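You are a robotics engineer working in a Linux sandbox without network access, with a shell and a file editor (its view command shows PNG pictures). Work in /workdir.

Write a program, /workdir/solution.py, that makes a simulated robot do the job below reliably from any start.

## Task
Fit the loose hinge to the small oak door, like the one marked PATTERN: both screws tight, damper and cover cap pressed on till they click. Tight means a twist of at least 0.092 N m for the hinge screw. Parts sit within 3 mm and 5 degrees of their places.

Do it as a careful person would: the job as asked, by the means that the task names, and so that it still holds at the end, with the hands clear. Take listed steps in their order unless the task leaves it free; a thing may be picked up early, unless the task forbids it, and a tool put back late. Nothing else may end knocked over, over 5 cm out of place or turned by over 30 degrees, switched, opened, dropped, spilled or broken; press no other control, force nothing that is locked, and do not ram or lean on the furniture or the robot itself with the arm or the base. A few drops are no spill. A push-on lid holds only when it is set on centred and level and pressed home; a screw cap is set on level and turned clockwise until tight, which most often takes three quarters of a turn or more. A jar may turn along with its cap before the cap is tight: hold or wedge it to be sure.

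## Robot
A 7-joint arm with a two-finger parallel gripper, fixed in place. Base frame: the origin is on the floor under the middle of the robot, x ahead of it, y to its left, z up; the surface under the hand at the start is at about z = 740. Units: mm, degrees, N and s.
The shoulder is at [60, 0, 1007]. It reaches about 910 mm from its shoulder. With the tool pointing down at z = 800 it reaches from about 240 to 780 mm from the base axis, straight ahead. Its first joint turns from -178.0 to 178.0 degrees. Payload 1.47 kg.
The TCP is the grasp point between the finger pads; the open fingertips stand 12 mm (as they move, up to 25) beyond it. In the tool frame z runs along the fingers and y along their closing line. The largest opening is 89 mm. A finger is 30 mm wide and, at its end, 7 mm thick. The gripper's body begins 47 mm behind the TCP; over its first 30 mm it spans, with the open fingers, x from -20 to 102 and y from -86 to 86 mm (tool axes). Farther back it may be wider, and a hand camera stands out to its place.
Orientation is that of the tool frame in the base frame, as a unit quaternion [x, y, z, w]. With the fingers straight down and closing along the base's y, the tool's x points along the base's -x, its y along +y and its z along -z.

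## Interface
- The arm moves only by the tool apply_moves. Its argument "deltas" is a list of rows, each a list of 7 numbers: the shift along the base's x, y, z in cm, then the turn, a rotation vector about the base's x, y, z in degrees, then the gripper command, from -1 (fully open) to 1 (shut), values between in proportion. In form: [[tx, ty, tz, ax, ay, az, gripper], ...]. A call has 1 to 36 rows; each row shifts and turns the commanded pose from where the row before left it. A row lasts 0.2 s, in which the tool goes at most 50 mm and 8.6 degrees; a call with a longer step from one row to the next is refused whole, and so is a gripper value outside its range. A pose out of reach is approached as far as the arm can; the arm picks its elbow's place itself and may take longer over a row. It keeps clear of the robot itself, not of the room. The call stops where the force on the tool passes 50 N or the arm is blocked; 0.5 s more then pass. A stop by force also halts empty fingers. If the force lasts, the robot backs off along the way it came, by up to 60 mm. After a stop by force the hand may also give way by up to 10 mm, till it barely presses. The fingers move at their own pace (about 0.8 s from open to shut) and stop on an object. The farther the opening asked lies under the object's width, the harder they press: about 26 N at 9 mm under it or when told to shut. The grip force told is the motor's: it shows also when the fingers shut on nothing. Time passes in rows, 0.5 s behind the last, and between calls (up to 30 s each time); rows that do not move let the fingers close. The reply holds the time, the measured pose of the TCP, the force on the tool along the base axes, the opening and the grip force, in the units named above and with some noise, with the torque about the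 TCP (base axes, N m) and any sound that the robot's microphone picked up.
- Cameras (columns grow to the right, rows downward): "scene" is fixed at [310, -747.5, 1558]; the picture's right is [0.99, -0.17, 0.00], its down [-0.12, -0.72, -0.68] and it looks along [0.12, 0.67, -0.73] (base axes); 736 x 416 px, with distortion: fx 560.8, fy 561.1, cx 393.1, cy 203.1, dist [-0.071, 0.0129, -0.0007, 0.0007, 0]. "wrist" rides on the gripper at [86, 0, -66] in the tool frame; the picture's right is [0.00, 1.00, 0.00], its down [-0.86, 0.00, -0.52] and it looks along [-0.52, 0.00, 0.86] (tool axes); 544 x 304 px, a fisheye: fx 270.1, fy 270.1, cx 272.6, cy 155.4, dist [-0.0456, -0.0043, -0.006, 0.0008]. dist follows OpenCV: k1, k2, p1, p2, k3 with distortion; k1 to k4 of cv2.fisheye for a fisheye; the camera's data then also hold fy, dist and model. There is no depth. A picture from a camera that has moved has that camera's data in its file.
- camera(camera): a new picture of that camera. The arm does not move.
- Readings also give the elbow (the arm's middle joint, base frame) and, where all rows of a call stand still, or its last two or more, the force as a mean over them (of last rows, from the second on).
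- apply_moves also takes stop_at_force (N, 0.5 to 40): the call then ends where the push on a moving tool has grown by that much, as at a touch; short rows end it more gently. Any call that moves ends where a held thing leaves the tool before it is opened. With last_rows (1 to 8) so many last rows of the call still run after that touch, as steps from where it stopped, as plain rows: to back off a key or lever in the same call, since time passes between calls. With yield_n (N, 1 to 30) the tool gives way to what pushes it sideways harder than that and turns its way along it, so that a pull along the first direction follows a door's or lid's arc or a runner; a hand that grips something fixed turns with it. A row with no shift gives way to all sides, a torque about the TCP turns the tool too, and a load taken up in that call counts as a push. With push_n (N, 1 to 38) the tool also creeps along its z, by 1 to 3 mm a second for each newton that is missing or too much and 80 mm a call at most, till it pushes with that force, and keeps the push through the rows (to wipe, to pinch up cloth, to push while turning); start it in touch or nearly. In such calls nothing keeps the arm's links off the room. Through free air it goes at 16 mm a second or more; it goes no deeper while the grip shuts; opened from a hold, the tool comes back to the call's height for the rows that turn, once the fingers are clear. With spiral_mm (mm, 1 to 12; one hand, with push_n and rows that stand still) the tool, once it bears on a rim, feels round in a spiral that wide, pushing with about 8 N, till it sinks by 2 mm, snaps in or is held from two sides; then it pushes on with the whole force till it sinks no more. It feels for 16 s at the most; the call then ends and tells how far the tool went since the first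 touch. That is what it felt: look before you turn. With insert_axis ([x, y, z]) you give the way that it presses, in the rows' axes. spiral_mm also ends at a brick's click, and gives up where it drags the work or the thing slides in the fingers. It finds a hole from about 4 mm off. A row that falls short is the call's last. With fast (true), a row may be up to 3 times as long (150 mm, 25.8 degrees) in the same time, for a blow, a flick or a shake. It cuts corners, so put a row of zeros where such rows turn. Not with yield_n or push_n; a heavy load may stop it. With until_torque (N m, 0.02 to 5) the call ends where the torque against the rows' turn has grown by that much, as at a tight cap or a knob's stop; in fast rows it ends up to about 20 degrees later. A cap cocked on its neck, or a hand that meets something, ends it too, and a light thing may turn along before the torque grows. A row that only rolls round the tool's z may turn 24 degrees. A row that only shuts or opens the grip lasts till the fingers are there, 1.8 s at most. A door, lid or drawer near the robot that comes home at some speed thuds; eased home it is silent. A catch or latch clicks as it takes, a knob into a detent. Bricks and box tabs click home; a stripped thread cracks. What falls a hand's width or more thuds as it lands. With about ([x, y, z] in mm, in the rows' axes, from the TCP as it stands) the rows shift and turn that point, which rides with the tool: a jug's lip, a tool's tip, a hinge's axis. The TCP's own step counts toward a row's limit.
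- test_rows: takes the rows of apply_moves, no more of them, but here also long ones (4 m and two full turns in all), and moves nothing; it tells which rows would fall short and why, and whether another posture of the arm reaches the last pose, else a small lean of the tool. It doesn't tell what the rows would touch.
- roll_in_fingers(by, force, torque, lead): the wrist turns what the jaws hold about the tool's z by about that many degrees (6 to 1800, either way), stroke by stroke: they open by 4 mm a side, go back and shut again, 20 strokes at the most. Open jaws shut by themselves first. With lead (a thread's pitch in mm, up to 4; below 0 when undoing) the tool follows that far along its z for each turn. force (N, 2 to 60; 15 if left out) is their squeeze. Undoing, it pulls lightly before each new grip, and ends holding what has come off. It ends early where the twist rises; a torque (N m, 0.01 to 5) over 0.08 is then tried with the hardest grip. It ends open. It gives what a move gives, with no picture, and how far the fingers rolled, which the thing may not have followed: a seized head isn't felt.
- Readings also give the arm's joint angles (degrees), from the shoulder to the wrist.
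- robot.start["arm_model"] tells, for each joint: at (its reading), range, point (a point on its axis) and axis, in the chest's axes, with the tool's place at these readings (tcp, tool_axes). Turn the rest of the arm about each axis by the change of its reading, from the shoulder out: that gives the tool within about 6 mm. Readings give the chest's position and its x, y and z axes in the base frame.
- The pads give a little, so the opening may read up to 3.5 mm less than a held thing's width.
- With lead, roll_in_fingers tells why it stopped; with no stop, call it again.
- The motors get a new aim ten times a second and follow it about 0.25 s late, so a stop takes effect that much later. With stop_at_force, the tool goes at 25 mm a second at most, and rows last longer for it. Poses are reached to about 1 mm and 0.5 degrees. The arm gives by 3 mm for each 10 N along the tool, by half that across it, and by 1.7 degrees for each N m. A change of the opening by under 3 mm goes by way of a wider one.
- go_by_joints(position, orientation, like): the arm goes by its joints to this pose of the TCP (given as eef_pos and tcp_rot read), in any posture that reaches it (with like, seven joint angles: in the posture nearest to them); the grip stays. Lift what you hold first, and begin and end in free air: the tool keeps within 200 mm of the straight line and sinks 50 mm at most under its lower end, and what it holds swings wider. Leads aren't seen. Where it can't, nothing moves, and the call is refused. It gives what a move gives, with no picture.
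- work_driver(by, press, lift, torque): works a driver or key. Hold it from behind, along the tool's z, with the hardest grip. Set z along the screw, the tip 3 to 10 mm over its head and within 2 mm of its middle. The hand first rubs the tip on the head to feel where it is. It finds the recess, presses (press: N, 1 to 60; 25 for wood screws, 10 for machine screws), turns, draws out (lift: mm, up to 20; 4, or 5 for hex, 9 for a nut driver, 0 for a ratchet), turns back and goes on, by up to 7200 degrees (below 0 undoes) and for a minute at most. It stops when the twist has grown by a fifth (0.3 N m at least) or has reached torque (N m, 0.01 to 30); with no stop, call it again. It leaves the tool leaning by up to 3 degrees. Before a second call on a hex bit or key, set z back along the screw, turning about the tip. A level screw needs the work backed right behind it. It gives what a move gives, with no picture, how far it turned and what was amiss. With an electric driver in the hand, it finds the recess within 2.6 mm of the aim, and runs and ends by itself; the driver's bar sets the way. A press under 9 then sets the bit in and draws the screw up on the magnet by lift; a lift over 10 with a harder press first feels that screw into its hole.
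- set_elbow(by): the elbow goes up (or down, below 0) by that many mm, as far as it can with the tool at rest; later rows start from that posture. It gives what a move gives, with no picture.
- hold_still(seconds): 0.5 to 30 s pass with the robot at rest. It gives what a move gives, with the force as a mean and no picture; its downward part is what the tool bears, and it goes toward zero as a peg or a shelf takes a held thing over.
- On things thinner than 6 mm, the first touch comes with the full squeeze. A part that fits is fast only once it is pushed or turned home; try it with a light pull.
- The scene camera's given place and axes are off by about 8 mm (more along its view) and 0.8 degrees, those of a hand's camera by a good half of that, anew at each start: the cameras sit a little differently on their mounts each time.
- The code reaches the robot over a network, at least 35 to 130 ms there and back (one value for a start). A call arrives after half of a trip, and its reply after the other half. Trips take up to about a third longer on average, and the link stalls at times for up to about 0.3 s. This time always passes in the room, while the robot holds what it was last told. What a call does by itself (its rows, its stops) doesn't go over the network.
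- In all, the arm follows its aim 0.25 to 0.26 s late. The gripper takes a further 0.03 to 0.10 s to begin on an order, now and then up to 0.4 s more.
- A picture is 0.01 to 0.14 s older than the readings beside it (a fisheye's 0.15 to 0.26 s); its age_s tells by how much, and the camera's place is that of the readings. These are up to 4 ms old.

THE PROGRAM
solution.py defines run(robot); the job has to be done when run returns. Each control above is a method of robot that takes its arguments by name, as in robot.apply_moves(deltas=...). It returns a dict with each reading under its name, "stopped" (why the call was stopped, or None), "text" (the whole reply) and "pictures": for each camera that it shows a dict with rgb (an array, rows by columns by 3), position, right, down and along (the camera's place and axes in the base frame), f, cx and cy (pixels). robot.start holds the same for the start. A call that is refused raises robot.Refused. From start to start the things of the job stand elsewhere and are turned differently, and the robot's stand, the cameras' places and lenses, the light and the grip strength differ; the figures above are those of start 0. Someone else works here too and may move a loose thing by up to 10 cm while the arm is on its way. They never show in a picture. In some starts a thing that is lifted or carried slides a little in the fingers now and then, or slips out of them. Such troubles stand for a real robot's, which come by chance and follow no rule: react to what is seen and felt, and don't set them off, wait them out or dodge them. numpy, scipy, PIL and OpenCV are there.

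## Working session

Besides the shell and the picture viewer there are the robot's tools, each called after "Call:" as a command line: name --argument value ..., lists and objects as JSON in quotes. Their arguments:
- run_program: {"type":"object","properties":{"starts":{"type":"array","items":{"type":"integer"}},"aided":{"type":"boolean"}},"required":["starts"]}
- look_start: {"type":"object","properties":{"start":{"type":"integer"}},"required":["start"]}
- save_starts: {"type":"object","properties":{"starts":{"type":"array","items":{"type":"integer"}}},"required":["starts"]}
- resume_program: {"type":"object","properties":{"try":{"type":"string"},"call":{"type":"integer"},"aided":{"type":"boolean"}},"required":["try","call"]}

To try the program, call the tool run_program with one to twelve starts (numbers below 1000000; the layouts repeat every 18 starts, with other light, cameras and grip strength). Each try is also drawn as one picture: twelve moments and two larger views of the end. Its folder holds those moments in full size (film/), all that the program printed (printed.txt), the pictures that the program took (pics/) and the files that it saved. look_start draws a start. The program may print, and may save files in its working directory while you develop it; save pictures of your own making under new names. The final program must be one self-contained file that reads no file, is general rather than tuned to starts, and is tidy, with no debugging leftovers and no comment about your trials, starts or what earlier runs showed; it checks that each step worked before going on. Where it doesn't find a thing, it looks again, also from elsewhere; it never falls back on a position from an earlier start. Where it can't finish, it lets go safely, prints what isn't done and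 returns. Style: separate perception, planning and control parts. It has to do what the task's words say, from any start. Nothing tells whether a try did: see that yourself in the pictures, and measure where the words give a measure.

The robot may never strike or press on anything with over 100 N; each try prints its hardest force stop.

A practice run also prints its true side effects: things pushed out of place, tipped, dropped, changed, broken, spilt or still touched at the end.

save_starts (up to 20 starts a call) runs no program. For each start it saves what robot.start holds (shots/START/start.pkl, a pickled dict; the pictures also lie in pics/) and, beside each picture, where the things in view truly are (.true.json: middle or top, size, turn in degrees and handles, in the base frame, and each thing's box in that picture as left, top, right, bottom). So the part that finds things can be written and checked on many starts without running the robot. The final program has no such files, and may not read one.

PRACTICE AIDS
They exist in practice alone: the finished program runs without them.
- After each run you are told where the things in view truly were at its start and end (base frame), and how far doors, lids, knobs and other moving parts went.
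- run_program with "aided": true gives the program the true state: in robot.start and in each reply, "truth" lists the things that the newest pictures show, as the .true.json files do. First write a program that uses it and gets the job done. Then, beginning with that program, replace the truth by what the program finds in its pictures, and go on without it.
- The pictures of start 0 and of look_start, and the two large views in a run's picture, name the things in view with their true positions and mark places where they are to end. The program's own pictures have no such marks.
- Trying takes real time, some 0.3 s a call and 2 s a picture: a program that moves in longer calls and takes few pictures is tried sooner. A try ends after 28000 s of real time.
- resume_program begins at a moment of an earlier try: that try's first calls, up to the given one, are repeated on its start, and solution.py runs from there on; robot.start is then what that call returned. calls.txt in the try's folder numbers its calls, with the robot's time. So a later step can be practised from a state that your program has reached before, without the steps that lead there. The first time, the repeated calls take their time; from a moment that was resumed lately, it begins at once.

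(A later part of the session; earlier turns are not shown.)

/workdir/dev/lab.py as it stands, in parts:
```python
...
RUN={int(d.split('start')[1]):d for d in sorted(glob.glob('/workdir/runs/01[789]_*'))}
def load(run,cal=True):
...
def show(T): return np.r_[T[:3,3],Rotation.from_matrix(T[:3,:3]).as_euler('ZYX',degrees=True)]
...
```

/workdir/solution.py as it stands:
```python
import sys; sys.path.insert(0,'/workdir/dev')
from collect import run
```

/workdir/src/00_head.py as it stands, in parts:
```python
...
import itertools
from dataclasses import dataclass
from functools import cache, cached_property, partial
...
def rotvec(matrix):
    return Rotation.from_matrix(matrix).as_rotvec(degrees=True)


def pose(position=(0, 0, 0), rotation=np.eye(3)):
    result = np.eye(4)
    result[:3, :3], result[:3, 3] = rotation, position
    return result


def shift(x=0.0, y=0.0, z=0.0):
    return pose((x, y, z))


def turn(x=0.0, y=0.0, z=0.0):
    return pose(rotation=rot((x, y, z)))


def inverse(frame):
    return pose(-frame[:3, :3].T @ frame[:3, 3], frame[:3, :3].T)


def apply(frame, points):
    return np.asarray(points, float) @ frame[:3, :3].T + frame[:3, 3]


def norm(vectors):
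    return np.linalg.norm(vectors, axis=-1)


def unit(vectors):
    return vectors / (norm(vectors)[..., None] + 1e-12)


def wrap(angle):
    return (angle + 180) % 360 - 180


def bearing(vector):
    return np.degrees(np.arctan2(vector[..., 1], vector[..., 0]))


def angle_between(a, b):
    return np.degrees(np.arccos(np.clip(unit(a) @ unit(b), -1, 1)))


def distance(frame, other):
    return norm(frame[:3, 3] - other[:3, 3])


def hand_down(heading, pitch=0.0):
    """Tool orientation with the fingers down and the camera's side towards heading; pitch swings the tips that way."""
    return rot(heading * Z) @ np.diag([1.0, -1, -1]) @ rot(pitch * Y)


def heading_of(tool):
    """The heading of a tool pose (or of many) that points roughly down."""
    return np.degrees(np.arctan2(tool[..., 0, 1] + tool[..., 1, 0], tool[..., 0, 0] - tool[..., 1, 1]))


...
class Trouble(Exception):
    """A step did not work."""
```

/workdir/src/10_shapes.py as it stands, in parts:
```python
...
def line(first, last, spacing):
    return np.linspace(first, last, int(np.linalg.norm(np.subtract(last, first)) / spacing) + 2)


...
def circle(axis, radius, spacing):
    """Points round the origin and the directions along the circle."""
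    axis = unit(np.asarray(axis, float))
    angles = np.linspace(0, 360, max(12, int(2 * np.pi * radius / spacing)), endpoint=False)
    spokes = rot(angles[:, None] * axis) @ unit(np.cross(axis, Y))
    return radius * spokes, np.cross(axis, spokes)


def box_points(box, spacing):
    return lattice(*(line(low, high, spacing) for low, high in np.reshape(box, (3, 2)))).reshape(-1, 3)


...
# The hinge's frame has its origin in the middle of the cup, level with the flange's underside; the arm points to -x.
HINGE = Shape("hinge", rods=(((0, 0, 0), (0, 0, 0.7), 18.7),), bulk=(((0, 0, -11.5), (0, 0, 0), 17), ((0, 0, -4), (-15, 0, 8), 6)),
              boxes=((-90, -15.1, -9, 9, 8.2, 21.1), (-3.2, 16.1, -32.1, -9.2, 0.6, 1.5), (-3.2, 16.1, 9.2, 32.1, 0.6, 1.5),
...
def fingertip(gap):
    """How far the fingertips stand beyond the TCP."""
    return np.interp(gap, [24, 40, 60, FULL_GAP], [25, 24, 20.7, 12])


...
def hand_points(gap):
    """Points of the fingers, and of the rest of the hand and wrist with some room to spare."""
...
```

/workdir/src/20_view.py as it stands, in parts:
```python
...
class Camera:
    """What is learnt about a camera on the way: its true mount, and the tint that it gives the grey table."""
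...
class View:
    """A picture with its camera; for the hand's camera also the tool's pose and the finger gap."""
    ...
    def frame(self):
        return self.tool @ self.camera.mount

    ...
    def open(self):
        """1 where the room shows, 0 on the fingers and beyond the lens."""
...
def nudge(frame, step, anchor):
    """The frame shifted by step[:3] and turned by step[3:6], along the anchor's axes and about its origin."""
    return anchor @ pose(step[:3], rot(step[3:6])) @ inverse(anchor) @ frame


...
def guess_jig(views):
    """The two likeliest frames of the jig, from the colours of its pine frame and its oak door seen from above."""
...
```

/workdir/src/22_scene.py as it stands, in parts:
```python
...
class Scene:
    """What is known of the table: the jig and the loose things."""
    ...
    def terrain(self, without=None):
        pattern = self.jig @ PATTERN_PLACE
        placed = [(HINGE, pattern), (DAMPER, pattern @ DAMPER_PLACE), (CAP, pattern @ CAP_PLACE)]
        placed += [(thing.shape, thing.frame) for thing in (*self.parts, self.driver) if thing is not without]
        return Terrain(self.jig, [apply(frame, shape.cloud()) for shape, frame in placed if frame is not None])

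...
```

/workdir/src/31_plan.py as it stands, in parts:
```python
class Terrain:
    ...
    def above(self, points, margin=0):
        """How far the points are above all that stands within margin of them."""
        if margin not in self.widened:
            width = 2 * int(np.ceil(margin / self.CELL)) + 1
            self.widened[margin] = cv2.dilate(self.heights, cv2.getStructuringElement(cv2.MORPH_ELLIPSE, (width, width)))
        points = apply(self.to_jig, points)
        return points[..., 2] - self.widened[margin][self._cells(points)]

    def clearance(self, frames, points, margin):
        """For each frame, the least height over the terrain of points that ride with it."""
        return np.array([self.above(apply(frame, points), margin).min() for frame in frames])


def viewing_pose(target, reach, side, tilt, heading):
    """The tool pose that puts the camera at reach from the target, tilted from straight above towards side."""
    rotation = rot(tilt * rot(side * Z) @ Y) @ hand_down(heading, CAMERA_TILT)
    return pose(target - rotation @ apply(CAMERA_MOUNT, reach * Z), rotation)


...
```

```bash
cd /workdir && for k in 005 006 014 015 016; do echo == $k; cat runs/${k}_start16/solution.py | tail -22 | cut -c1-220; tail -22 runs/${k}_start16/printed.txt | cut -c1-220; done; python -c "
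import pickle
p=pickle.load(open('runs/016_start16/pics.pkl','rb'))
for q in p:
    if 'heard' in q['read']['text']: print(q['read'])
"
```

```text
== 005
def tr(a,n):
    for t in a.pics[-1]['truth']:
        if n in t['name']: print('   ',t['name'],t['centre'],t['yaw'],t['tilt'],t['foot_top_z'])
def run(robot):
    a=Arm(robot);a.g=1
    G=pose([-45,0,31],down(0));C=pose([553,-25,770])
    a.fine(W(C@pose([1,0,13])@G));a.say('over')
    a.by([0,0,-16],step=1.5,stop_at_force=8);a.say('down');a.pic();tr(a,'cup')
    a.rows([[0]*6+[1]]*5,push_n=15);a.say('push');a.pic();tr(a,'cup')
    a.grip(30);a.by([0,0,30]);a.pic();tr(a,'cup')
    a.line(W(view_pose([559,-25,770],150,0,10)));a.pic()
    a.line(pose([416,-25,900],down(0)))
    a.line(pose([416,-209,900],down(-30)));a.grip(22)
    a.fine(W(pose([416,-209,800],down(-30))));a.pic()
    a.fine(W(pose([416,-209,757+25-6],down(-30))));a.say('at');a.pic()
    a.grip(0);a.say('shut');a.pic();tr(a,'hinge screw')
    a.by([0,0,60]);a.pic();tr(a,'hinge screw');a.say('up')
    a.line(pose([416,0,860],down(0)))
    a.line(W(pose([559,-1,860],down(0))));
    a.fine(W(pose([559,-1,820],down(0))));a.pic();tr(a,'hinge screw');a.say('over')
    for d in [(1,0,0),(1,0,0),(-1,0,0),(-.3,0,0),(-.3,0,0),(-.3,0,0),(0,.3,0),(0,.3,0),(0,.3,0),(0,.3,0),(0,-.3,0),(0,-1,0),(0,0,-2),(0,0,-2),(0,0,-2),(0,0,6),(0,0,0),(0,0,0)]:
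        p=a.T[:3,3];a.by(d);print(d,a.T[:3,3]-p)
up 97.8 [416.0, -210.9, 838.9] F [-0.6, 0.1, 0.3] M [0.03, -0.03, -0.01] gap 0.0 21.0 []
    hinge screw [352.0, -168.0, 743.0] 60.0 79 [736.0, 751.0]
    hinge screw [746.0, -62.0, 748.0] -86.0 0 [740.0, 757.0]
over 105.2 [559.8, -1.7, 821.3] F [0.3, -0.1, 0.8] M [-0.03, 0.0, 0.01] gap 0.0 21.2 []
(1, 0, 0) [ 1.1 -0.7  0. ]
(1, 0, 0) [ 1.1 -0.6  1.2]
(-1, 0, 0) [-0.8  0.8 -0.3]
(-0.3, 0, 0) [-0.8 -0.6  0.2]
(-0.3, 0, 0) [-0.4 -0.9 -1.3]
(-0.3, 0, 0) [-0.1  0.5  1.4]
(0, 0.3, 0) [ 0.6  0.8 -0.2]
(0, 0.3, 0) [ 0.4  0.9 -0.1]
(0, 0.3, 0) [ 0.  -0.2  0. ]
(0, 0.3, 0) [0. 0. 0.]
(0, -0.3, 0) [0. 0. 0.]
(0, -1, 0) [ 0.3 -1.2  0.2]
(0, 0, -2) [ 0.1 -0.1 -2.5]
(0, 0, -2) [-0.8 -0.8 -2.5]
(0, 0, -2) [-0.5  0.3 -2. ]
(0, 0, 6) [1.  0.4 6.2]
(0, 0, 0) [-0.2 -0.2 -0.1]
(0, 0, 0) [0. 0. 0.]
== 006
import sys; sys.path.insert(0,'/workdir/dev')
from base import *
def run(robot):
    a=Arm(robot);a.grip(22)
    a.by([0,0,40]);a.line(pose([746,-62,850],down(0)))
    a.fine(W(pose([746,-62,800],down(0))));a.pic();tr(a,'hinge screw')
    a.fine(W(pose([746,-62,757+25-6],down(0))));a.say('at');a.pic()
    a.grip(0);a.say('shut');a.pic();tr(a,'hinge screw')
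    a.by([0,0,70]);a.pic();tr(a,'hinge screw');a.say('up')
    a.line(W(pose([559,-1,850],down(90))));
    a.fine(W(pose([559,-1,815],down(90))));a.pic();tr(a,'hinge screw');a.say('over')
    a.by([0,0,-20],step=1,stop_at_force=3);a.say('down');a.pic();tr(a,'hinge screw')
    hinge screw [416.0, -209.0, 748.0] 72.0 0 [740.0, 757.0]
    hinge screw [704.0, -130.0, 743.0] -73.0 79 [736.0, 751.0]
at 93.6 [748.5, -62.5, 776.5] F [1.1, -0.4, 0.2] M [0.0, -0.02, 0.02] gap 22.0 0.0 []
shut 94.7 [748.6, -62.5, 776.6] F [0.12, 0.0, -0.03] M [0.01, 0.05, 0.01] gap 0.0 22.0 []
    hinge screw [416.0, -209.0, 748.0] 72.0 0 [740.0, 757.0]
    hinge screw [704.0, -130.0, 743.0] -73.0 79 [736.0, 751.0]
    hinge screw [416.0, -209.0, 748.0] 72.0 0 [740.0, 757.0]
    hinge screw [704.0, -130.0, 743.0] -73.0 79 [736.0, 751.0]
up 95.9 [747.2, -64.7, 849.3] F [0.1, -0.2, 0.1] M [0.03, -0.03, 0.01] gap 0.0 21.0 []
    hinge screw [416.0, -209.0, 748.0] 72.0 0 [740.0, 757.0]
    hinge screw [704.0, -130.0, 743.0] -73.0 79 [736.0, 751.0]
over 101.6 [559.5, -1.8, 814.6] F [-0.1, 0.3, 0.4] M [0.01, 0.0, 0.01] gap 0.0 21.1 []
down 106.2 [558.5, -2.0, 797.5] F [-0.2, 0.2, 1.2] M [0.02, -0.01, 0.0] gap 0.0 22.1 ['stopped in row 20: force']
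    hinge screw [416.0, -209.0, 748.0] 72.0 0 [740.0, 757.0]
    hinge screw [704.0, -130.0, 743.0] -73.0 79 [736.0, 751.0]
== 014
from base import *
def run(robot):
    a=Arm(robot);a.g=.68
    a.by([0,0,40]);a.grip(89);a.by([0,0,50])
    for name,c,h,hd,x in (('damper',(517,309,740),21,-90,-31),('cap',(698,357,740),13,5,-70)):
        c=np.array(c,float)
        def s(t): a.say(t);a.pic();tr(a,name)
        for hh,t in [(0,5),(0,-25 if name=='damper' else 55),(90,55),(180,55),(135,30)]:
            T=view_pose(c+[0,0,10],150 if t<40 else 165,hd+hh,t)
            if t<0: continue
            if a.jump(pose([0,0,80])@T): a.line(T);a.pic();a.by([0,0,80])
        a.jump(pose(c+[0,0,150],down(hd)));a.grip(40)
        a.fine(pose(c+[0,0,55],down(hd)));a.fine(pose(c+[0,0,25+3],down(hd)));s('at')
        a.grip(0);s('shut');G=inv(a.T)@pose(c,rz(hd))
        a.by([0,0,100]);s('up')
        P=pose([554.4+x,-25.3+x*np.radians(1),783],rz(1))
        a.line(pose([0,0,60])@P@inv(G));a.fine(pose([0,0,14])@P@inv(G));s('over')
        a.by([0,0,-20],step=1,stop_at_force=4);s('touch')
        for f in (8,15,25):
            a.rows([[0]*6+[1]]*5,push_n=f);s('push')
        a.grip(36);s('open');a.by([0,0,30]);a.grip(8)
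        a.by([0,0,-30],step=1,stop_at_force=35);s('press');a.by([0,0,80]);print(a.last.keys())
no ik [698. 357. 890.]
at 375.3 [677.3, 355.7, 867.1] F [1.2, 0.0, -0.1] M [0.01, -0.01, -0.01] gap 39.6 0.1 ['out of reach, approached as far as the arm can: row 1 (row 1: joint 7 at its end (1 is at the shoulder); short by 6.0 mm and 8.0 deg
    hinge cover cap [702.0, 358.0, 746.0] -85.0 0 [740.0, 753.0]
shut 376.6 [677.3, 355.7, 867.2] F [-0.11, 0.17, -0.05] M [0.01, -0.02, 0.03] gap 0.0 22.9 []
    hinge cover cap [702.0, 358.0, 746.0] -85.0 0 [740.0, 753.0]
up 377.7 [677.2, 355.5, 875.5] F [-0.1, -0.1, 0.4] M [-0.02, 0.03, -0.03] gap 0.0 22.5 ['out of reach, approached as far as the arm can: row 1 (row 1: joint 7 at its end (1 is at the shoulder); short by 25.0 mm and 0.0 d
    hinge cover cap [702.0, 358.0, 746.0] -85.0 0 [740.0, 753.0]
over 383.2 [533.1, 103.6, 933.0] F [-0.2, 0.1, 0.2] M [0.02, 0.0, 0.01] gap 0.0 22.5 ['out of reach, approached as far as the arm can: row 1 (row 1: joint 7 at its end (1 is at the shoulder); short by 35.0 mm and 0.0 deg
    hinge cover cap [702.0, 358.0, 746.0] -85.0 0 [740.0, 753.0]
touch 388.0 [532.5, 103.2, 911.9] F [0.3, -0.6, -0.6] M [-0.01, -0.01, 0.04] gap 0.0 22.1 []
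    hinge cover cap [702.0, 358.0, 746.0] -85.0 0 [740.0, 753.0]
push 389.7 [538.1, 105.9, 896.8] F [0.02, 0.07, -0.08] M [-0.01, -0.02, 0.0] gap 0.0 22.1 []
    hinge cover cap [702.0, 358.0, 746.0] -85.0 0 [740.0, 753.0]
push 391.4 [547.4, 111.9, 868.3] F [0.33, -0.17, 0.05] M [0.04, -0.02, 0.01] gap 0.0 21.8 []
    hinge cover cap [702.0, 358.0, 746.0] -85.0 0 [740.0, 753.0]
push 393.1 [556.6, 116.7, 840.2] F [0.46, 0.15, -0.08] M [0.02, -0.01, 0.0] gap 0.0 22.4 []
    hinge cover cap [702.0, 358.0, 746.0] -85.0 0 [740.0, 753.0]
open 394.4 [556.5, 116.6, 840.5] F [-0.08, 0.25, 0.08] M [0.02, 0.0, 0.0] gap 36.1 0.0 []
    hinge cover cap [702.0, 358.0, 746.0] -85.0 0 [740.0, 753.0]
press 403.3 [557.2, 116.1, 839.5] F [-0.5, -1.4, -0.4] M [0.02, -0.04, 0.02] gap 8.1 0.0 []
    hinge cover cap [702.0, 358.0, 746.0] -85.0 0 [740.0, 753.0]
dict_keys(['stopped', 'text', 'clock', 'eef_pos', 'tcp_rot', 'wrist_force', 'torque', 'finger_gap', 'grasp_force', 'joint angles', 'elbow', 'out of reach, approached as far as the arm can', "joints allow a turn about the
== 015
import sys; sys.path.insert(0,'/workdir/dev')
from base import *
def run(robot):
    a=Arm(robot);a.jump(pose([523,-25,860],down(0)));c=np.array([523,-25,860.]);L=[]
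    def m(d,tag,**k):
        nonlocal c
        a.by(d,**k);c=c+d;L.append((tag,a.last['clock'],c,a.T[:3,3]-c,a.last['joint angles'],rotvec(a.T[:3,:3]@down(0).T)))
    for i in range(8): m([0,0,0],'zero')
    for i in range(20): m([.3,0,0],'x.3')
    for i in range(20): m([0,.3,0],'y.3')
    for i in range(15): m([0,0,-1],'z-1')
    for i in range(15): m([0,0,-1],'z-1 still',still=4)
    for i in range(12): m([0,0,10*(-1)**i],'z10',step=1)
    for i in range(12): m([0,0,10*(-1)**i],'z10 saf',step=2,stop_at_force=5)
    for i in range(12): m([0,0,10*(-1)**i],'z10 still',still=6)
    for i in range(12): m([0.02*(-1)**i,0,0],'tiny')
    for i in range(12): m([0.1*(-1)**i,0,0],'.1',stop_at_force=5)
    pickle.dump(L,open('L.pkl','wb'))
== 016
import sys; sys.path.insert(0,'/workdir/dev')
from base import *
def run(robot):
    a=Arm(robot);a.g=.68
    a.by([0,0,40]);a.grip(89);a.by([0,0,50])
    for name,c,p,hd,x in (('damper',(517,309.3,740),0,-90,-31),('cap',(698,357,740),-20,5,-70)):
        c=np.array(c,float)
        def s(t): a.say(t);a.pic();tr(a,name)
        T=pose(c+[0,0,2+15*abs(np.sin(np.radians(p)))],down(hd,-p))@pose([0,0,-25])
        if a.kin.ik(T) is None: T=pose(c+[0,0,2+15*abs(np.sin(np.radians(p)))],down(hd,p))@pose([0,0,-25]);print('other')
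        assert a.jump(pose([0,0,90])@T);a.grip(40)
        a.line(pose([0,0,25])@T);a.pic();a.fine(T)
        a.grip(0);s('shut');G=inv(a.T)@pose(c,rz(hd));G[1,3]=0
        a.by([0,0,100])
        P=pose([554.4+x,-25.3+x*np.radians(1),783],rz(1))
        assert a.jump(pose([0,0,70])@P@inv(G));a.fine(pose([0,0,12])@P@inv(G))
        a.by([0,0,-20],step=1,stop_at_force=4);s('touch')
        for f in (8,15,25):
            a.rows([[0]*6+[1]]*5,push_n=f,insert_axis=[0,0,-1]);s('push')
        a.grip(36);s('open');a.by([0,0,40]);a.grip(8);a.line(pose([0,0,60])@P@pose(R=down(0)))
        a.by([0,0,-35],step=1,stop_at_force=35);s('press');a.by([0,0,80])
push 339.1 [524.1, -25.9, 810.7] F [-9.88, -0.99, 23.56] M [0.05, 0.25, 0.04] gap 24.1 27.9 []
    clip-on damper [531.0, -26.0, 795.0] -89.0 0 [784.0, 805.0]
open 340.6 [524.8, -26.0, 810.6] F [0.23, -0.33, 0.03] M [0.01, 0.0, 0.0] gap 35.9 0.1 []
    clip-on damper [531.0, -26.0, 795.0] -89.0 0 [784.0, 805.0]
press 348.9 [522.7, -26.2, 830.3] F [-1.7, -1.0, 3.3] M [-0.02, 0.09, 0.0] gap 8.4 0.0 ['stopped in row 24: force']
    clip-on damper [531.0, -26.0, 795.0] -89.0 0 [784.0, 805.0]
fine 8 [-0.12  0.25 -0.38]
shut 364.7 [689.6, 356.0, 771.0] F [0.03, -0.02, -0.13] M [0.0, 0.03, 0.0] gap 23.7 27.5 []
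    hinge cover cap [698.0, 357.0, 747.0] -85.0 0 [740.0, 753.0]
fine 4 [ 0.05 -0.07  0.2 ]
touch 376.6 [476.3, -26.9, 816.2] F [0.1, 0.0, 1.4] M [0.02, 0.01, -0.04] gap 23.7 28.6 ['stopped in row 13: force']
    hinge cover cap [485.0, -27.0, 792.0] -89.0 0 [785.0, 798.0]
push 378.3 [476.5, -27.1, 815.8] F [-2.78, 0.1, 7.46] M [0.01, -0.03, 0.03] gap 23.7 27.7 []
    hinge cover cap [485.0, -27.0, 791.0] -89.0 0 [785.0, 798.0]
push 380.0 [475.6, -27.1, 814.9] F [-6.29, 1.31, 13.9] M [0.01, 0.15, 0.0] gap 23.7 27.8 ['heard: snap']
    hinge cover cap [484.0, -27.0, 790.0] -89.0 0 [784.0, 797.0]
push 381.7 [475.6, -27.1, 814.8] F [-11.03, 3.31, 24.27] M [0.04, 0.21, -0.04] gap 23.7 28.5 []
    hinge cover cap [484.0, -27.0, 790.0] -89.0 0 [784.0, 797.0]
open 383.4 [475.5, -27.2, 814.8] F [-0.05, 0.0, 0.43] M [-0.02, 0.02, 0.04] gap 36.2 0.2 []
    hinge cover cap [484.0, -27.0, 790.0] -89.0 0 [784.0, 797.0]
press 394.1 [480.2, -26.9, 821.8] F [-1.4, -0.6, 2.4] M [0.02, 0.06, -0.01] gap 8.3 0.0 ['stopped in row 34: force']
    hinge cover cap [484.0, -27.0, 790.0] -89.0 0 [784.0, 797.0]
{'stopped': "stopped in row 14: the force on the tool changed by as much as was asked; the commanded pose now lies on the row's line, as far along as the tool got", 'text': "clock: 334.0\neef_pos: [524.1, -25.9, 810.8]\ntcp_rot: [1.0, 0.008, 0.0, 0.002]\nwrist_force: [1.4, -0.2, 1.1]\ntorque: [0.12, -0.09, -0.02]\nfinger_gap: 24.1\ngrasp_force: 28.0\njoint angles: [-0.1, 13.1, -3.0, 129.1, 0.8, 37.8, -4.6]\nelbow: [176.3, -2.9, 1280.6]\njoints allow a turn about the tool's z of: [220.0, -180.0]\nchest position: [-0.2, 0.1, 1007.0]\nchest axes: [[1.0, 0.0, 0.0], [0.0, 1.0, 0.0], [0.0, 0.0, 1.0]]\nheard: snap\nstopped in row 14: the force on the tool changed by as much as was asked; the commanded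 pose now lies on the row's line, as far along as the tool got", 'clock': 334.0, 'eef_pos': [524.1, -25.9, 810.8], 'tcp_rot': [1.0, 0.008, 0.0, 0.002], 'wrist_force': [1.4, -0.2, 1.1], 'torque': [0.12, -0.09, -0.02], 'finger_gap': 24.1, 'grasp_force': 28.0, 'joint angles': [-0.1, 13.1, -3.0, 129.1, 0.8, 37.8, -4.6], 'elbow': [176.3, -2.9, 1280.6], "joints allow a turn about the tool's z of": [220.0, -180.0], 'chest position': [-0.2, 0.1, 1007.0], 'chest axes': [[1.0, 0.0, 0.0], [0.0, 1.0, 0.0], [0.0, 0.0, 1.0]], 'heard': 'snap', 'stopped in row 14': "the force on the tool changed by as much as was asked; the commanded pose now lies on the row's line, as far along as the tool got"}
{'stopped': None, 'text': "clock: 380.0\neef_pos: [475.6, -27.1, 814.9]\ntcp_rot: [0.985, 0.01, 0.175, -0.003]\nwrist_force: [-6.2, 1.6, 13.9]\nmean force: [-6.29, 1.31, 13.9]\ntorque: [0.01, 0.15, 0.0]\nfinger_gap: 23.7\ngrasp_force: 27.8\njoint angles: [0.4, -0.6, -2.3, 155.9, 14.8, 4.8, -17.5]\nelbow: [111.3, -2.6, 1299.0]\njoints allow a turn about the tool's z of: [190.0, -150.0]\nchest position: [-0.4, 0.1, 1007.0]\nchest axes: [[1.0, 0.0, 0.0004], [0.0, 1.0, -0.0001], [-0.0004, 0.0001, 1.0]]\nheard: snap", 'clock': 380.0, 'eef_pos': [475.6, -27.1, 814.9], 'tcp_rot': [0.985, 0.01, 0.175, -0.003], 'wrist_force': [-6.2, 1.6, 13.9], 'mean force': [-6.29, 1.31, 13.9], 'torque': [0.01, 0.15, 0.0], 'finger_gap': 23.7, 'grasp_force': 27.8, 'joint angles': [0.4, -0.6, -2.3, 155.9, 14.8, 4.8, -17.5], 'elbow': [111.3, -2.6, 1299.0], "joints allow a turn about the tool's z of": [190.0, -150.0], 'chest position': [-0.4, 0.1, 1007.0], 'chest axes': [[1.0, 0.0, 0.0004], [0.0, 1.0, -0.0001], [-0.0004, 0.0001, 1.0]], 'heard': 'snap'}
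```

```bash
cd /workdir && python -c "
import pickle,numpy as np
np.set_printoptions(precision=2,suppress=True,linewidth=200)
L=pickle.load(open('runs/015_start16/L.pkl','rb'))
import itertools
for tag,g in itertools.groupby(L,key=lambda l:l[0]):
    g=list(g);E=np.array([l[3] for l in g]).round(1);print(tag);print(E.T)
"
```

```text
zero
[[-0.2 -0.2 -0.2 -0.2 -0.2 -0.2 -0.2 -0.2]
 [ 0.2  0.2  0.2  0.2  0.2  0.2  0.2  0.2]
 [-0.4 -0.4 -0.4 -0.4 -0.4 -0.4 -0.4 -0.4]]
x.3
[[ 0.4  0.   0.3 -0.1 -0.4  0.1  0.6 -0.3  0.2  0.2  0.9  0.   1.   0.1  0.2 -0.1  0.4 -0.1 -0.4 -0.7]
 [-0.3 -0.2  0.7  0.6  0.6  1.6  1.   0.   0.   1.2  0.4 -0.5 -0.2 -0.3  0.8  0.7  0.2  0.5  0.5  0.5]
 [-0.3 -0.3  0.8  0.7  0.7  0.6  0.6  0.6 -0.4  0.3  0.3 -0.7 -0.7 -0.6  0.4  0.4 -0.3 -0.1 -0.1 -0.1]]
y.3
[[-0.7 -0.2 -0.2 -0.2 -0.2 -0.2 -1.2 -1.2 -0.3 -0.3 -0.7 -0.3 -0.2  0.2  0.1  0.1 -0.2 -0.4  0.4  0.5]
 [ 0.2  0.9  0.4  0.1 -0.2 -0.5 -0.2 -0.6 -0.8 -1.3  0.2  0.7  0.2  1.   0.7  0.4 -1.   0.5 -0.5 -0.7]
 [-0.1  0.   0.   0.   0.   0.   0.1  0.   0.   0.  -0.9  0.   0.1  0.1 -1.2 -1.1 -0.6  0.7  0.3  0.4]]
z-1
[[ 0.7  0.   0.2  0.1  0.2  0.1 -0.8  0.1  0.2 -0.3 -0.1 -1.4  0.1  0.1  0.1]
 [ 0.3  0.6  0.2  0.3  0.3  0.2  1.   0.3  0.3 -0.5 -0.4 -0.  -0.5 -0.5  0.4]
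 [ 0.2 -0.2  0.7  0.5  0.6  0.4  0.4  0.2  0.7 -1.   0.2  0.1  0.3 -1.  -0.3]]
z-1 still
[[ 0.2 -0.4 -0.1 -0.2 -0.2 -0.8 -1.3 -1.7 -0.8 -0.9 -0.5  0.7  0.9  0.8  0.6]
 [ 0.3 -0.4 -0.6 -0.4 -0.5  0.1  1.4  0.4 -0.  -0.   0.1  0.5  0.4  0.4  0.6]
 [-0.1  0.3  0.1  0.2  0.3 -0.2  0.2 -0.1 -0.1  0.8 -0.4 -0.3 -0.3 -0.4 -0.3]]
z10
[[ 0.7 -0.1  1.4  0.2  0.5 -0.6 -0.5 -0.2  0.8 -0.9  0.1 -0.2]
 [ 0.5  0.5 -0.4 -0.9  1.1 -0.1  0.1  0.2 -0.1  0.1 -0.2 -0.4]
 [-0.2  0.2  0.2 -1.5  0.1  1.2  0.5  0.5  0.7  0.1  0.5 -1. ]]
z10 saf
[[ 0.1 -0.4  1.2 -0.1 -0.5 -0.1 -0.1  0.3  0.3 -0.2 -0.7  0.2]
 [ 0.4  0.9 -0.6 -0.1 -0.7 -0.6  0.7  0.2  0.3 -0.6 -0.1  0.4]
 [-0.3  0.   0.9  1.  -1.  -0.2  0.6  0.9  0.8 -0.1  0.3 -0.3]]
z10 still
[[ 0.9  0.2  0.4  0.1  0.9 -0.2  0.3  0.  -0.2  0.4  1.1  0.9]
 [ 0.1  0.4 -0.   0.4 -0.2 -0.5 -0.9 -0.5 -1.9 -1.1 -0.8  0.2]
 [-0.2  0.1 -0.7 -1.3 -1.5 -0.5 -2.1 -1.5 -0.9  1.2  1.   0. ]]
tiny
[[0.9 0.9 0.9 0.9 0.9 0.9 0.9 0.9 0.9 0.9 0.9 0.9]
 [0.2 0.2 0.2 0.2 0.2 0.2 0.2 0.2 0.2 0.2 0.2 0.2]
 [0.  0.  0.  0.  0.  0.  0.  0.  0.  0.  0.  0. ]]
.1
[[ 0.8  0.7  0.7  0.8  0.7  0.8  0.7  0.9  0.3  0.4  0.3  0.4]
 [ 0.2  0.1  0.1  0.1  0.1  0.1  0.1 -0.1 -1.  -0.8 -0.8 -0.8]
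 [ 0.   1.1  1.   1.   1.   1.   1.   0.1  0.3  0.3  0.3  0.3]]
```

```bash
cd /workdir && cat > src/30_kin.py <<'E'
# ======================================================================================================================
# Planning
# ======================================================================================================================

class Kinematics:
    """Elbow-up postures of the arm, from the joint axes that the robot reports."""

    def __init__(self, start):
        model, chest = start["arm_model"], np.array(start["chest position"])
        self.home = np.array(model["at"])
        self.limits = np.array(model["range"]) + [6, -6]
        self.points = np.array(model["point"]) + chest
        self.axes = unit(np.array(model["axis"]))
        self.tool = pose(np.array(model["tcp"]) + chest, rot(rotvec(np.array(model["tool_axes"]).T)))
        self.shoulder = self.points[0]

    def azimuth(self, position):
        return bearing(np.asarray(position) - self.shoulder)

    def radius(self, position):
        return norm((position - self.shoulder)[..., :2])

    def easier(self, position):
        """The level direction in which a place gets easier to reach."""
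        return rot(self.azimuth(position) * Z) @ X * np.sign(480 - self.radius(position))

    def forward(self, angles):
        """For each posture, the tool's pose and a point on and the direction of each joint's axis."""
        frames, points, axes = np.tile(np.eye(4), (len(angles), 1, 1)), [], []
        for point, axis, change in zip(self.points, self.axes, (angles - self.home).T):
            points.append(frames[:, :3, :3] @ point + frames[:, :3, 3])
            axes.append(frames[:, :3, :3] @ axis)
            frames[:, :3, :3] = frames[:, :3, :3] @ rot(change[:, None] * axis)
            frames[:, :3, 3] = points[-1] - frames[:, :3, :3] @ point
        return frames @ self.tool, np.stack(points, 1), np.stack(axes, 1)

    def forearm(self, angles):
        """For each posture, points on the underside of the wrist and forearm."""
        points = self.forward(angles)[1]
        underside = np.vstack([circle(Z, 60, 30)[0] - 35 * Z, circle(Z, 28, 30)[0][::2] - 65 * Z])
        return (np.linspace(points[:, 4], points[:, 3], 8, axis=1)[:, :5, None] + underside).reshape(len(angles), -1, 3)

    def solve(self, tools, like=None):
        """Joint angles for each tool pose, and whether they reach it."""
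        tools = np.asarray(tools)
        angles = np.tile([0.0, 20, 0, 100, 0, 60, 0] if like is None else like, (len(tools), 1))
        if like is None:
            angles[:, 0] = self.azimuth(tools[:, :3, 3] - 200 * tools[:, :3, 2])
            angles[:, 6] = wrap(angles[:, 0] - heading_of(tools))
        freedom, unsolved = np.array([1, 1, 0.4, 1, 1, 1, 1]), np.ones(len(tools), bool)
        for _ in range(50):
            now, points, axes = self.forward(angles[unsolved])
            error = np.c_[(tools[unsolved, :3, 3] - now[:, :3, 3]) / 300,
                          np.radians(rotvec(tools[unsolved, :3, :3] @ now[:, :3, :3].transpose(0, 2, 1)))]
            jacobian = np.concatenate([np.cross(axes, now[:, None, :3, 3] - points) / 300, axes], 2) * freedom[:, None]
            pull = np.linalg.solve(jacobian.transpose(0, 2, 1) @ jacobian + 2e-3 * np.eye(6), error[..., None])
            step = np.degrees(jacobian @ pull)[..., 0] * freedom
            step /= np.maximum(1, np.abs(step).max(1, keepdims=True) / 20)
            angles[unsolved] = np.clip(angles[unsolved] + step, *self.limits.T)
            unsolved[unsolved] = np.abs(error).max(1) > 1e-3
            if not unsolved.any():
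                break
        stretch = norm(self.forward(angles)[1][:, 4] - self.shoulder)
        full = norm(self.points[3] - self.shoulder) + norm(self.points[4] - self.points[3])
        return angles, ~unsolved & (stretch < full - 6)

    def within_reach(self, tool):
        """The pose, drawn in or pushed out as far as the arm needs."""
        tools = np.array([pose(way * self.easier(tool[:3, 3])) @ tool for way in range(0, 200, 6)])
        return tools[self.solve(tools)[1].argmax()]


E
python - <<'E'
s=open('/workdir/src/31_plan.py').read()
s=s[:s.index('def viewing_pose')]
open('/workdir/src/31_plan.py','w').write(s)
E
cat > src/32_grips.py <<'E'
HOVER = 32


@dataclass(frozen=True, eq=False)
class Grip:
    """A way to hold a thing: the tool's pose in the thing's frame, the spare opening to come with, and a cost."""
    hold: np.ndarray
    spare: float
    cost: float
    hover: float = HOVER


def pinch(heading, pitch):
    """The tool's pose for closed fingers whose lowest corner is at z = 0, their pads' lower part round the z axis."""
    side, inset = (1 if pitch >= 0 else -1), 15 - abs(pitch) / 3
    return turn(z=heading) @ pose(-side * inset * X, hand_down(0, pitch)) @ shift(15 * side, 0, -fingertip(0))


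def pinches(spots, headings, pitches, spares):
    """Grips at spots (x, z of the fingers' lowest corner, cost); upright ones and wide openings cost least."""
    return [Grip(shift(x, 0, z) @ pinch(heading, pitch), spare, cost + abs(pitch) + spares[0] - spare)
            for (x, z, cost), heading, pitch, spare in itertools.product(spots, headings, pitches, spares)]


def askew(grips):
    """Grips that leave it to the closing fingers to line the thing up."""
    tips = shift(z=fingertip(0))
    return [replace(grip, cost=grip.cost + 2 * abs(roll) + abs(yaw),
                    hold=shift(z=abs(roll) / 4) @ grip.hold @ tips @ turn(x=roll) @ turn(z=yaw) @ inverse(tips))
            for grip in grips for roll in (0, 12, -12, 24, -24) for yaw in (0, 25, -25)]


def lined_up(hold, shape):
    """The hold after the pads have centred the thing and turned it flat against them."""
    held = inverse(hold)
    if shape.boxes:
        across = max(np.vstack([held[:3, :3].T, -held[:3, :3].T]), key=lambda axis: axis[1])
    else:
        across = unit(Y - held[1, 2] * held[:3, 2])
    swing = unit(np.cross(across, Y)) * angle_between(across, Y)
    held = nudge(held, (0, 0, 0, *swing), shift(z=fingertip(0) - 6))
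    return inverse(shift(y=-apply(held, shape.middle)[1]) @ held)


def backed_off(tool, height):
    """The pose from which the fingers come down on a thing: above, but with no shift along their closing line."""
    return pose(height * unit(Z - tool[2, 1] * tool[:3, 1])) @ tool


PITCHES = (0, 10, -10, 20, -20, 30, -30, 42)
HINGE_GRIPS = pinches([(x, z, abs(x + 42) / 2 + 2 * abs(z - 6)) for x in (-35, -42, -50, -60, -70, -80) for z in (2, 6, 9, 12)],
                      (0, 180), PITCHES, (16, 8))
DAMPER_GRIPS = pinches([(0, 3, 0), (0, 9, 6), (-8, 3, 8), (8, 3, 8)], (0, 180), PITCHES, (16, 8))
CAP_GRIPS = pinches([(0, 2, 0), (0, 5, 6), (-10, 2, 8), (10, 2, 8)], (0, 180), PITCHES, (16, 8))
SCREW_GRIPS = (pinches([(0, -4, 0)], range(0, 360, 15), (0,), (12, 7))
               + pinches([(0, -7, 10)], range(0, 360, 15), PITCHES[1:], (12, 7)))
DRIVER_GRIPS = [Grip(pose(130 * Z, hand_down(22.5 + heading, pitch)) @ shift(z=-10), 18, pitch, 66)
                for heading in range(0, 360, 45) for pitch in range(0, 66, 5)]


E
cat > src/33_planner.py <<'E'
def viewing_pose(target, reach, side, tilt, heading):
    """The tool pose that puts the camera at reach from the target, tilted from straight above towards side."""
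    rotation = rot(tilt * rot(side * Z) @ Y) @ hand_down(heading, CAMERA_TILT)
    return pose(target - rotation @ apply(CAMERA_MOUNT, reach * Z), rotation)


def between(first, last, count):
    """Poses evenly spaced on the straight way from first to last; first is left out."""
    swing = rotvec(last[:3, :3] @ first[:3, :3].T)
    return [pose(first[:3, 3] + part * (last - first)[:3, 3], rot(part * swing) @ first[:3, :3])
            for part in np.arange(1, count + 1) / count]


class Planner:
    """Chooses views, ways, grips and strokes for one state of the table."""

    def __init__(self, kinematics, terrain):
        self.kinematics, self.terrain = kinematics, terrain

    def reaches(self, tools):
        angles, reached = self.kinematics.solve(tools)
        return reached & (self.terrain.above(self.kinematics.forearm(angles), 12).min(1) > 0)

    def free(self, tools, gap, margin=1.5):
        """Which of the poses the arm can take with the hand clear of everything."""
        free = self.terrain.clearance(tools, hand_points(gap), margin) > 0
        if free.any():
            free[free] = self.reaches(np.asarray(tools)[free])
        return free

    def views(self, target, reach, count, twist=0):
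        """Tool poses that see the target from directions as different as the arm and the surroundings allow."""
        sights = [(0, 0)] + [(side + twist, tilt) for tilt in (18, 36) for side in range(0, 360, 30)]
        options = list(itertools.product((0, 60, 130), sights, np.arange(-120, 121, 40) + twist))
        for way in range(0, 400, 40):
            aim, azimuth = target + way * self.kinematics.easier(target), self.kinematics.azimuth(target)
            tools = np.array([viewing_pose(aim, reach + more, azimuth + side, tilt, azimuth + heading)
                              for more, (side, tilt), heading in options])
            lean = angle_between(tools[:, :3, 2], -Z)
            cost = lean / 6 + [more / 5 + abs(heading) / 30 for more, _, heading in options]
            usable = (lean < 48) & (self.terrain.clearance(tools, hand_points(FULL_GAP), 12) > 15)
            usable[usable] = self.free(tools[usable], FULL_GAP)
            if usable.any():
                break
        else:
            return []
        tools, eyes = tools[usable], (tools[usable] @ CAMERA_MOUNT)[:, :3, 3]
        hidden = self.terrain.above(np.linspace(target, eyes, 60)[3:]).min(0) < 0
        cost, directions = cost[usable] + 60 * hidden, unit(eyes - target)
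        chosen = [np.argmin(cost + angle_between(directions, Z))]
        while len(chosen) < count:
            apart = np.min([angle_between(directions, directions[index]) for index in chosen], 0)
            chosen.append(np.argmin(cost - apart))
        return list(tools[chosen[::-1]])

    def route(self, angles, start, end, points):
        """The tool's poses in the lowest clear swing by the joints from over start to over end, and the last posture."""
        def clear(tools, margin):
            return self.terrain.clearance(tools, points, margin).min() > margin

        for rise in range(0, 400, 25):
            level = min(start[2, 3], end[2, 3]) + rise
            tops = [tool if tool[2, 3] >= level else self.kinematics.within_reach(shift(z=level - tool[2, 3]) @ tool)
                    for tool in (start, end)]
            postures = np.linspace(self.kinematics.solve(tops[:1], angles)[0][0], self.kinematics.solve(tops[1:])[0][0], 40)
            swing = [tops[0], *self.kinematics.forward(postures[2:-2])[0], tops[1]]
            slanted = [between(tool, top, 10) for tool, top in zip((start, end), tops) if norm((top - tool)[:2, 3]) > 1]
            if (clear(swing, 12) and all(clear(tools, 0) for tools in slanted)
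                    and self.terrain.above(self.kinematics.forearm(postures), 12).min() > 0):
                return swing, postures[-1]
        raise Trouble("there is no clear way for the arm")

    def grips(self, thing, grips):
        """Those of the grips that can be taken on the thing where it is, best first."""
        tools = thing.frame @ np.array([grip.hold for grip in grips])
        points = {spare: np.vstack([hand_points(thing.width + part * spare) for part in (0, 1)])
                  for spare in {grip.spare for grip in grips}}
        tight = np.array([[self.terrain.clearance([tool], points[grip.spare], margin)[0] <= 0 for margin in (1.5, 4.5, 12)]
                          for tool, grip in zip(tools, grips)])
        cost = (tight @ [0, 12, 4] + [grip.cost for grip in grips] + angle_between(tools[:, :3, 2], -Z) / 5
                + np.abs(wrap(heading_of(tools) - self.kinematics.azimuth(thing.middle))) / 30)
        order = [index for index in np.argsort(cost) if not tight[index, 0]]
        for at in range(0, len(order), 60):
            batch = order[at:at + 60]
            hovers = [backed_off(tools[index], grips[index].hover) for index in batch]
            yield from (grips[index] for index in np.compress(self.reaches(tools[batch]) & self.reaches(hovers), batch))

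    def stroke(self, frame, hold, gap):
        """The longest run of clockwise turns about the frame's z that the hand can make with this hold."""
        turns = self.kinematics.azimuth(frame[:3, 3]) - heading_of(frame @ hold) + np.arange(150, -151, -7.5)
        tools = np.array([frame @ turn(z=angle) @ hold for angle in turns])
        free = self.free(tools, gap) & self.reaches(shift(z=15) @ tools)
        free[1:] &= np.abs(np.diff(self.kinematics.solve(tools)[0], axis=0)).max(1) < 20
        runs = [list(run) for usable, run in itertools.groupby(range(len(turns)), lambda index: free[index]) if usable]
        return turns[max(runs, key=len, default=[])]

    def parking(self, near, room):
        """Spots on the table within easy reach that have room round them, the nearest first."""
        x0, x1, _, y1 = TABLE
        spots = apply(inverse(self.terrain.to_jig), box_points((x0 + room + 40, x1 - room - 40, -200, y1 - room - 40, 0, 0), 20))
        around = np.concatenate([circle(Z, radius, 15)[0] for radius in line(5, room, 15)])
        spots = spots[(self.terrain.above(spots[:, None] + around, 12).min(1) > -1)]
        awkward = np.maximum(np.abs(self.kinematics.radius(spots) - 490) - 90, 0)
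        return spots[np.argsort(norm(spots - near) + 10 * awkward)]


E
cat > src/40_arm.py <<'E'
# ======================================================================================================================
# Control
# ======================================================================================================================

class Dropped(Trouble):
    """The held thing has left the fingers."""


class Arm:
    """Moves the hand, and keeps track of the pose and the opening that it was last told."""

    def __init__(self, robot):
        self.robot, self.reading, self.camera = robot, robot.start, Camera()
        self.aim, self.opening = self.tool, FULL_GAP

    @property
    def tool(self):
        return pose(self.reading["eef_pos"], Rotation.from_quat(self.reading["tcp_rot"]).as_matrix())

    @property
    def gap(self):
        return self.reading["finger_gap"]

    @property
    def clicked(self):
        return any(sound in self.reading.get("heard", "") for sound in ("snap", "click"))

    def _row(self, first, last):
        return [*((last - first)[:3, 3] / 10).tolist(), *rotvec(last[:3, :3] @ first[:3, :3].T).tolist(),
                float(np.clip(1 - 2 * self.opening / FULL_GAP, -1, 1))]

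    def _take(self, reply, poses, guarded=False):
        """Take in the reply to a move through the poses; True where it went to its end."""
        self.reading, stopped = reply, reply["stopped"]
        if not stopped and "out of reach" not in reply["text"]:
            self.aim = poses[-1]
            return True
        tool = self.tool
        passed = [self.aim] + [step for pair in zip([self.aim, *poses], poses) for step in between(*pair, 6)]
        nearest = min(passed, key=lambda step: distance(step, tool) + 40 * np.linalg.norm((step - tool)[:3, :3]))
        self.aim = nearest if "the row's line" in (stopped or "") else tool
        if "left the tool" in (stopped or ""):
            raise Dropped("it slipped out of the fingers")
        if not (stopped and guarded):
            raise Trouble(f"the arm did not get there ({stopped or 'out of reach'})")
        return False

    def move(self, *path, step=45, swing=8.4, rest=0, **guard):
        """Go through the poses in rows of at most step mm and swing degrees; False where the guard ended it early."""
        poses = []
        for first, last in zip([self.aim, *path], path):
            count = max(distance(first, last) / step, norm(rotvec(last[:3, :3] @ first[:3, :3].T)) / swing)
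            poses += between(first, last, int(np.ceil(count - 1e-3)))
        poses += [path[-1]] * rest
        for at in range(0, len(poses), 36):
            part = poses[at:at + 36]
            rows = [self._row(*pair) for pair in zip([self.aim, *part], part)]
            if not self._take(self.robot.apply_moves(deltas=rows, **guard), part, bool(guard)):
                return False
        return True

    def swing(self, path, posture):
        """Go to the path's end by the joints, or along the path where that is refused."""
        try:
            self._take(self.robot.go_by_joints(position=path[-1][:3, 3].tolist(), like=posture.tolist(),
                                               orientation=Rotation.from_matrix(path[-1][:3, :3]).as_quat().tolist()), path)
        except self.robot.Refused:
            self.move(*path[::3], path[-1])

    def lift(self, height, **options):
        return self.move(shift(z=height) @ self.aim, **options)

    def touch(self, depth, force=4):
        """Go down slowly by at most depth; True at a touch."""
        return not self.lift(-depth, step=1, stop_at_force=force)

    def grip(self, opening):
        if opening != self.opening:
            self.opening = opening
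            self.move(self.aim, rest=1)

    def look(self):
        self.move(self.aim, rest=1)
        return View(self.robot.camera(camera="wrist")["pictures"]["wrist"], self.camera, self.reading["eef_pos"], self.gap)

    def overview(self):
        return View(self.robot.camera(camera="scene")["pictures"]["scene"], Camera())


E
cat > t.py <<'E'
exec(open('dev/lab.py').read())
for L in sorted(RUN):
    V,jig=load(L);st=pickle.load(open(RUN[L]+'/start.pkl','rb'));t=time.time()
    g=guess_jig([View(st['pictures']['scene'],Camera())]);print(L,show(inverse(jig)@g[0])[:4],end=' ')
    K=Kinematics(st);S=Scene(jig);S.hinge.frame=jig@HINGE_PLACE
    P=Planner(K,S.terrain(S.driver));t=time.time()
    gs=list(P.grips(S.driver,DRIVER_GRIPS))[:3]
    print([(g.cost,round(heading_of(g.hold)),[7.5*(len(P.stroke(jig@p,g.hold,27))-1) for p in SCREW_PLACES]) for g in gs],end=' ')
    P=Planner(K,S.terrain())
    print([(pt,[7.5*(len(P.stroke(jig@p,shift(z=-1.5)@pinch(0,pt),14))-1) for p in SCREW_PLACES]) for pt in (0,10,20,30)],round(time.time()-t,1))
E
python t.py
```

```text
0 [ -4.36 -15.28   0.51   0.01] [(15, -22, [300.0, 240.0]), (15, -68, [300.0, 240.0]), (20, -22, [255.0, 225.0])] [(0, [52.5, 52.5]), (10, [202.5, 52.5]), (20, [142.5, 52.5]), (30, [67.5, 37.5])] 0.6
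1 [-2.46  6.04 -0.07 -1.01] [(20, -22, [195.0, 180.0]), (25, -22, [195.0, 172.5]), (25, -68, [195.0, 172.5])] [(0, [52.5, 60.0]), (10, [90.0, 52.5]), (20, [90.0, 52.5]), (30, [90.0, 82.5])] 0.8Traceback (most recent call last):
  File "/workdir/t.py", line 3, in <module>
    V,jig=load(L);st=pickle.load(open(RUN[L]+'/start.pkl','rb'));t=time.time()
                                 ~~~~^^^^^^^^^^^^^^^^^^^^^^^^^^
FileNotFoundError: [Errno 2] No such file or directory: '/workdir/runs/017_start2/start.pkl'
```

```bash
cd /workdir && sed -i 's/((0, 0, -4), (-15, 0, 8), 6)/((-10, 0, 3), (-15, 0, 8), 5)/' src/10_shapes.py && sed -i "s#RUN\[L\]+'/start.pkl'#f'shots/{L}/start.pkl'#" t.py && sed -i 's/^from dataclasses import dataclass/from dataclasses import dataclass, replace/' src/00_head.py && python t.py
```

```text
0 [ -4.36 -15.28   0.51   0.01] [(15, -22, [300.0, 240.0]), (15, -68, [300.0, 240.0]), (20, -22, [255.0, 225.0])] [(0, [300.0, 165.0]), (10, [300.0, 97.5]), (20, [142.5, 52.5]), (30, [67.5, 37.5])] 0.6
1 [-2.46  6.04 -0.07 -1.01] [(20, -22, [195.0, 180.0]), (25, -22, [195.0, 172.5]), (25, -68, [195.0, 172.5])] [(0, [300.0, 172.5]), (10, [300.0, 97.5]), (20, [90.0, 52.5]), (30, [90.0, 82.5])] 0.7
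2 [-16.46 -17.9   -0.22   0.01] [(0, -22, [300.0, 300.0]), (0, 22, [300.0, 300.0]), (0, -68, [300.0, 300.0])] [(0, [300.0, 195.0]), (10, [300.0, 90.0]), (20, [90.0, 52.5]), (30, [67.5, 60.0])] 0.3
3 [ -5.93 -12.56  -0.25  -2.  ] [(45, -68, [52.5, 45.0]), (50, -68, [52.5, 52.5]), (55, -67, [52.5, 52.5])] [(0, [-7.5, -7.5]), (10, [165.0, 0.0]), (20, [67.5, 45.0]), (30, [67.5, 82.5])] 0.9
4 [13.87 -1.71 -0.06 -0.01] [(20, -22, [225.0, 187.5]), (20, -68, [225.0, 187.5]), (25, -22, [210.0, 180.0])] [(0, [300.0, 157.5]), (10, [300.0, 97.5]), (20, [82.5, 52.5]), (30, [75.0, 37.5])] 0.7
5 [ -7.29 -13.63  -0.27  -0.97] [(10, -22, [300.0, 300.0]), (10, -68, [300.0, 300.0]), (10, 22, [300.0, 300.0])] [(0, [300.0, 180.0]), (10, [300.0, 97.5]), (20, [90.0, 52.5]), (30, [82.5, 37.5])] 0.5
6 [  3.58 -22.01  -0.07   0.01] [(0, 22, [300.0, 300.0]), (0, -22, [300.0, 300.0]), (0, 68, [300.0, 300.0])] [(0, [300.0, 225.0]), (10, [300.0, 97.5]), (20, [90.0, 52.5]), (30, [75.0, 82.5])] 0.3
7 [ 3.72  6.1  -0.29  0.01] [(0, -22, [300.0, 300.0]), (0, -68, [300.0, 300.0]), (0, 22, [300.0, 300.0])] [(0, [300.0, 180.0]), (10, [300.0, 97.5]), (20, [127.5, 60.0]), (30, [67.5, 60.0])] 0.3
8 [-1.6  16.67 -0.49 -2.  ] [(20, -22, [195.0, 165.0]), (25, -22, [187.5, 165.0]), (25, -68, [187.5, 165.0])] [(0, [300.0, 165.0]), (10, [300.0, 90.0]), (20, [82.5, 52.5]), (30, [75.0, 90.0])] 0.7
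9 [7.71 6.32 0.18 0.02] [(5, -22, [300.0, 300.0]), (5, -68, [300.0, 300.0]), (10, -22, [300.0, 300.0])] [(0, [300.0, 165.0]), (10, [300.0, 90.0]), (20, [90.0, 75.0]), (30, [90.0, 45.0])] 0.4
10 [ 15.8  -21.78  -0.06   0.03] [(0, -22, [300.0, 300.0]), (0, -68, [300.0, 300.0]), (0, 22, [300.0, 300.0])] [(0, [300.0, 172.5]), (10, [300.0, 90.0]), (20, [90.0, 67.5]), (30, [82.5, 67.5])] 0.3
11 [13.03 -5.98 -0.12  0.02] [(5, -22, [300.0, 300.0]), (5, -68, [300.0, 300.0]), (10, -22, [300.0, 300.0])] [(0, [300.0, 165.0]), (10, [300.0, 97.5]), (20, [90.0, 75.0]), (30, [90.0, 45.0])] 0.3
12 [  9.61 -11.88  -0.08   0.02] [(0, -22, [300.0, 300.0]), (0, -68, [300.0, 300.0]), (0, 22, [300.0, 300.0])] [(0, [300.0, 180.0]), (10, [300.0, 97.5]), (20, [82.5, 60.0]), (30, [67.5, 60.0])] 0.3
13 [-10.33  -4.06  -0.28  -0.05] [(15, -22, [300.0, 240.0]), (15, -68, [300.0, 240.0]), (20, -22, [255.0, 225.0])] [(0, [300.0, 165.0]), (10, [300.0, 97.5]), (20, [142.5, 52.5]), (30, [67.5, 37.5])] 0.5
14 [ 7.53 14.06 -0.13  0.99] [(15, -22, [270.0, 225.0]), (15, -68, [270.0, 225.0]), (20, -22, [240.0, 210.0])] [(0, [300.0, 165.0]), (10, [300.0, 97.5]), (20, [142.5, 52.5]), (30, [67.5, 37.5])] 0.5
15 [-26.15 -17.13   0.13  -0.95] [(30, -68, [187.5, 150.0]), (35, -68, [90.0, 165.0]), (40, -68, [75.0, 60.0])] [(0, [300.0, 127.5]), (10, [300.0, 75.0]), (20, [142.5, 52.5]), (30, [52.5, 90.0])] 0.7
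17 [-14.51   2.38  -0.18  -0.  ] [(0, -22, [300.0, 300.0]), (0, -68, [300.0, 300.0]), (0, 22, [300.0, 300.0])] [(0, [300.0, 172.5]), (10, [300.0, 90.0]), (20, [90.0, 67.5]), (30, [82.5, 67.5])] 0.3
```

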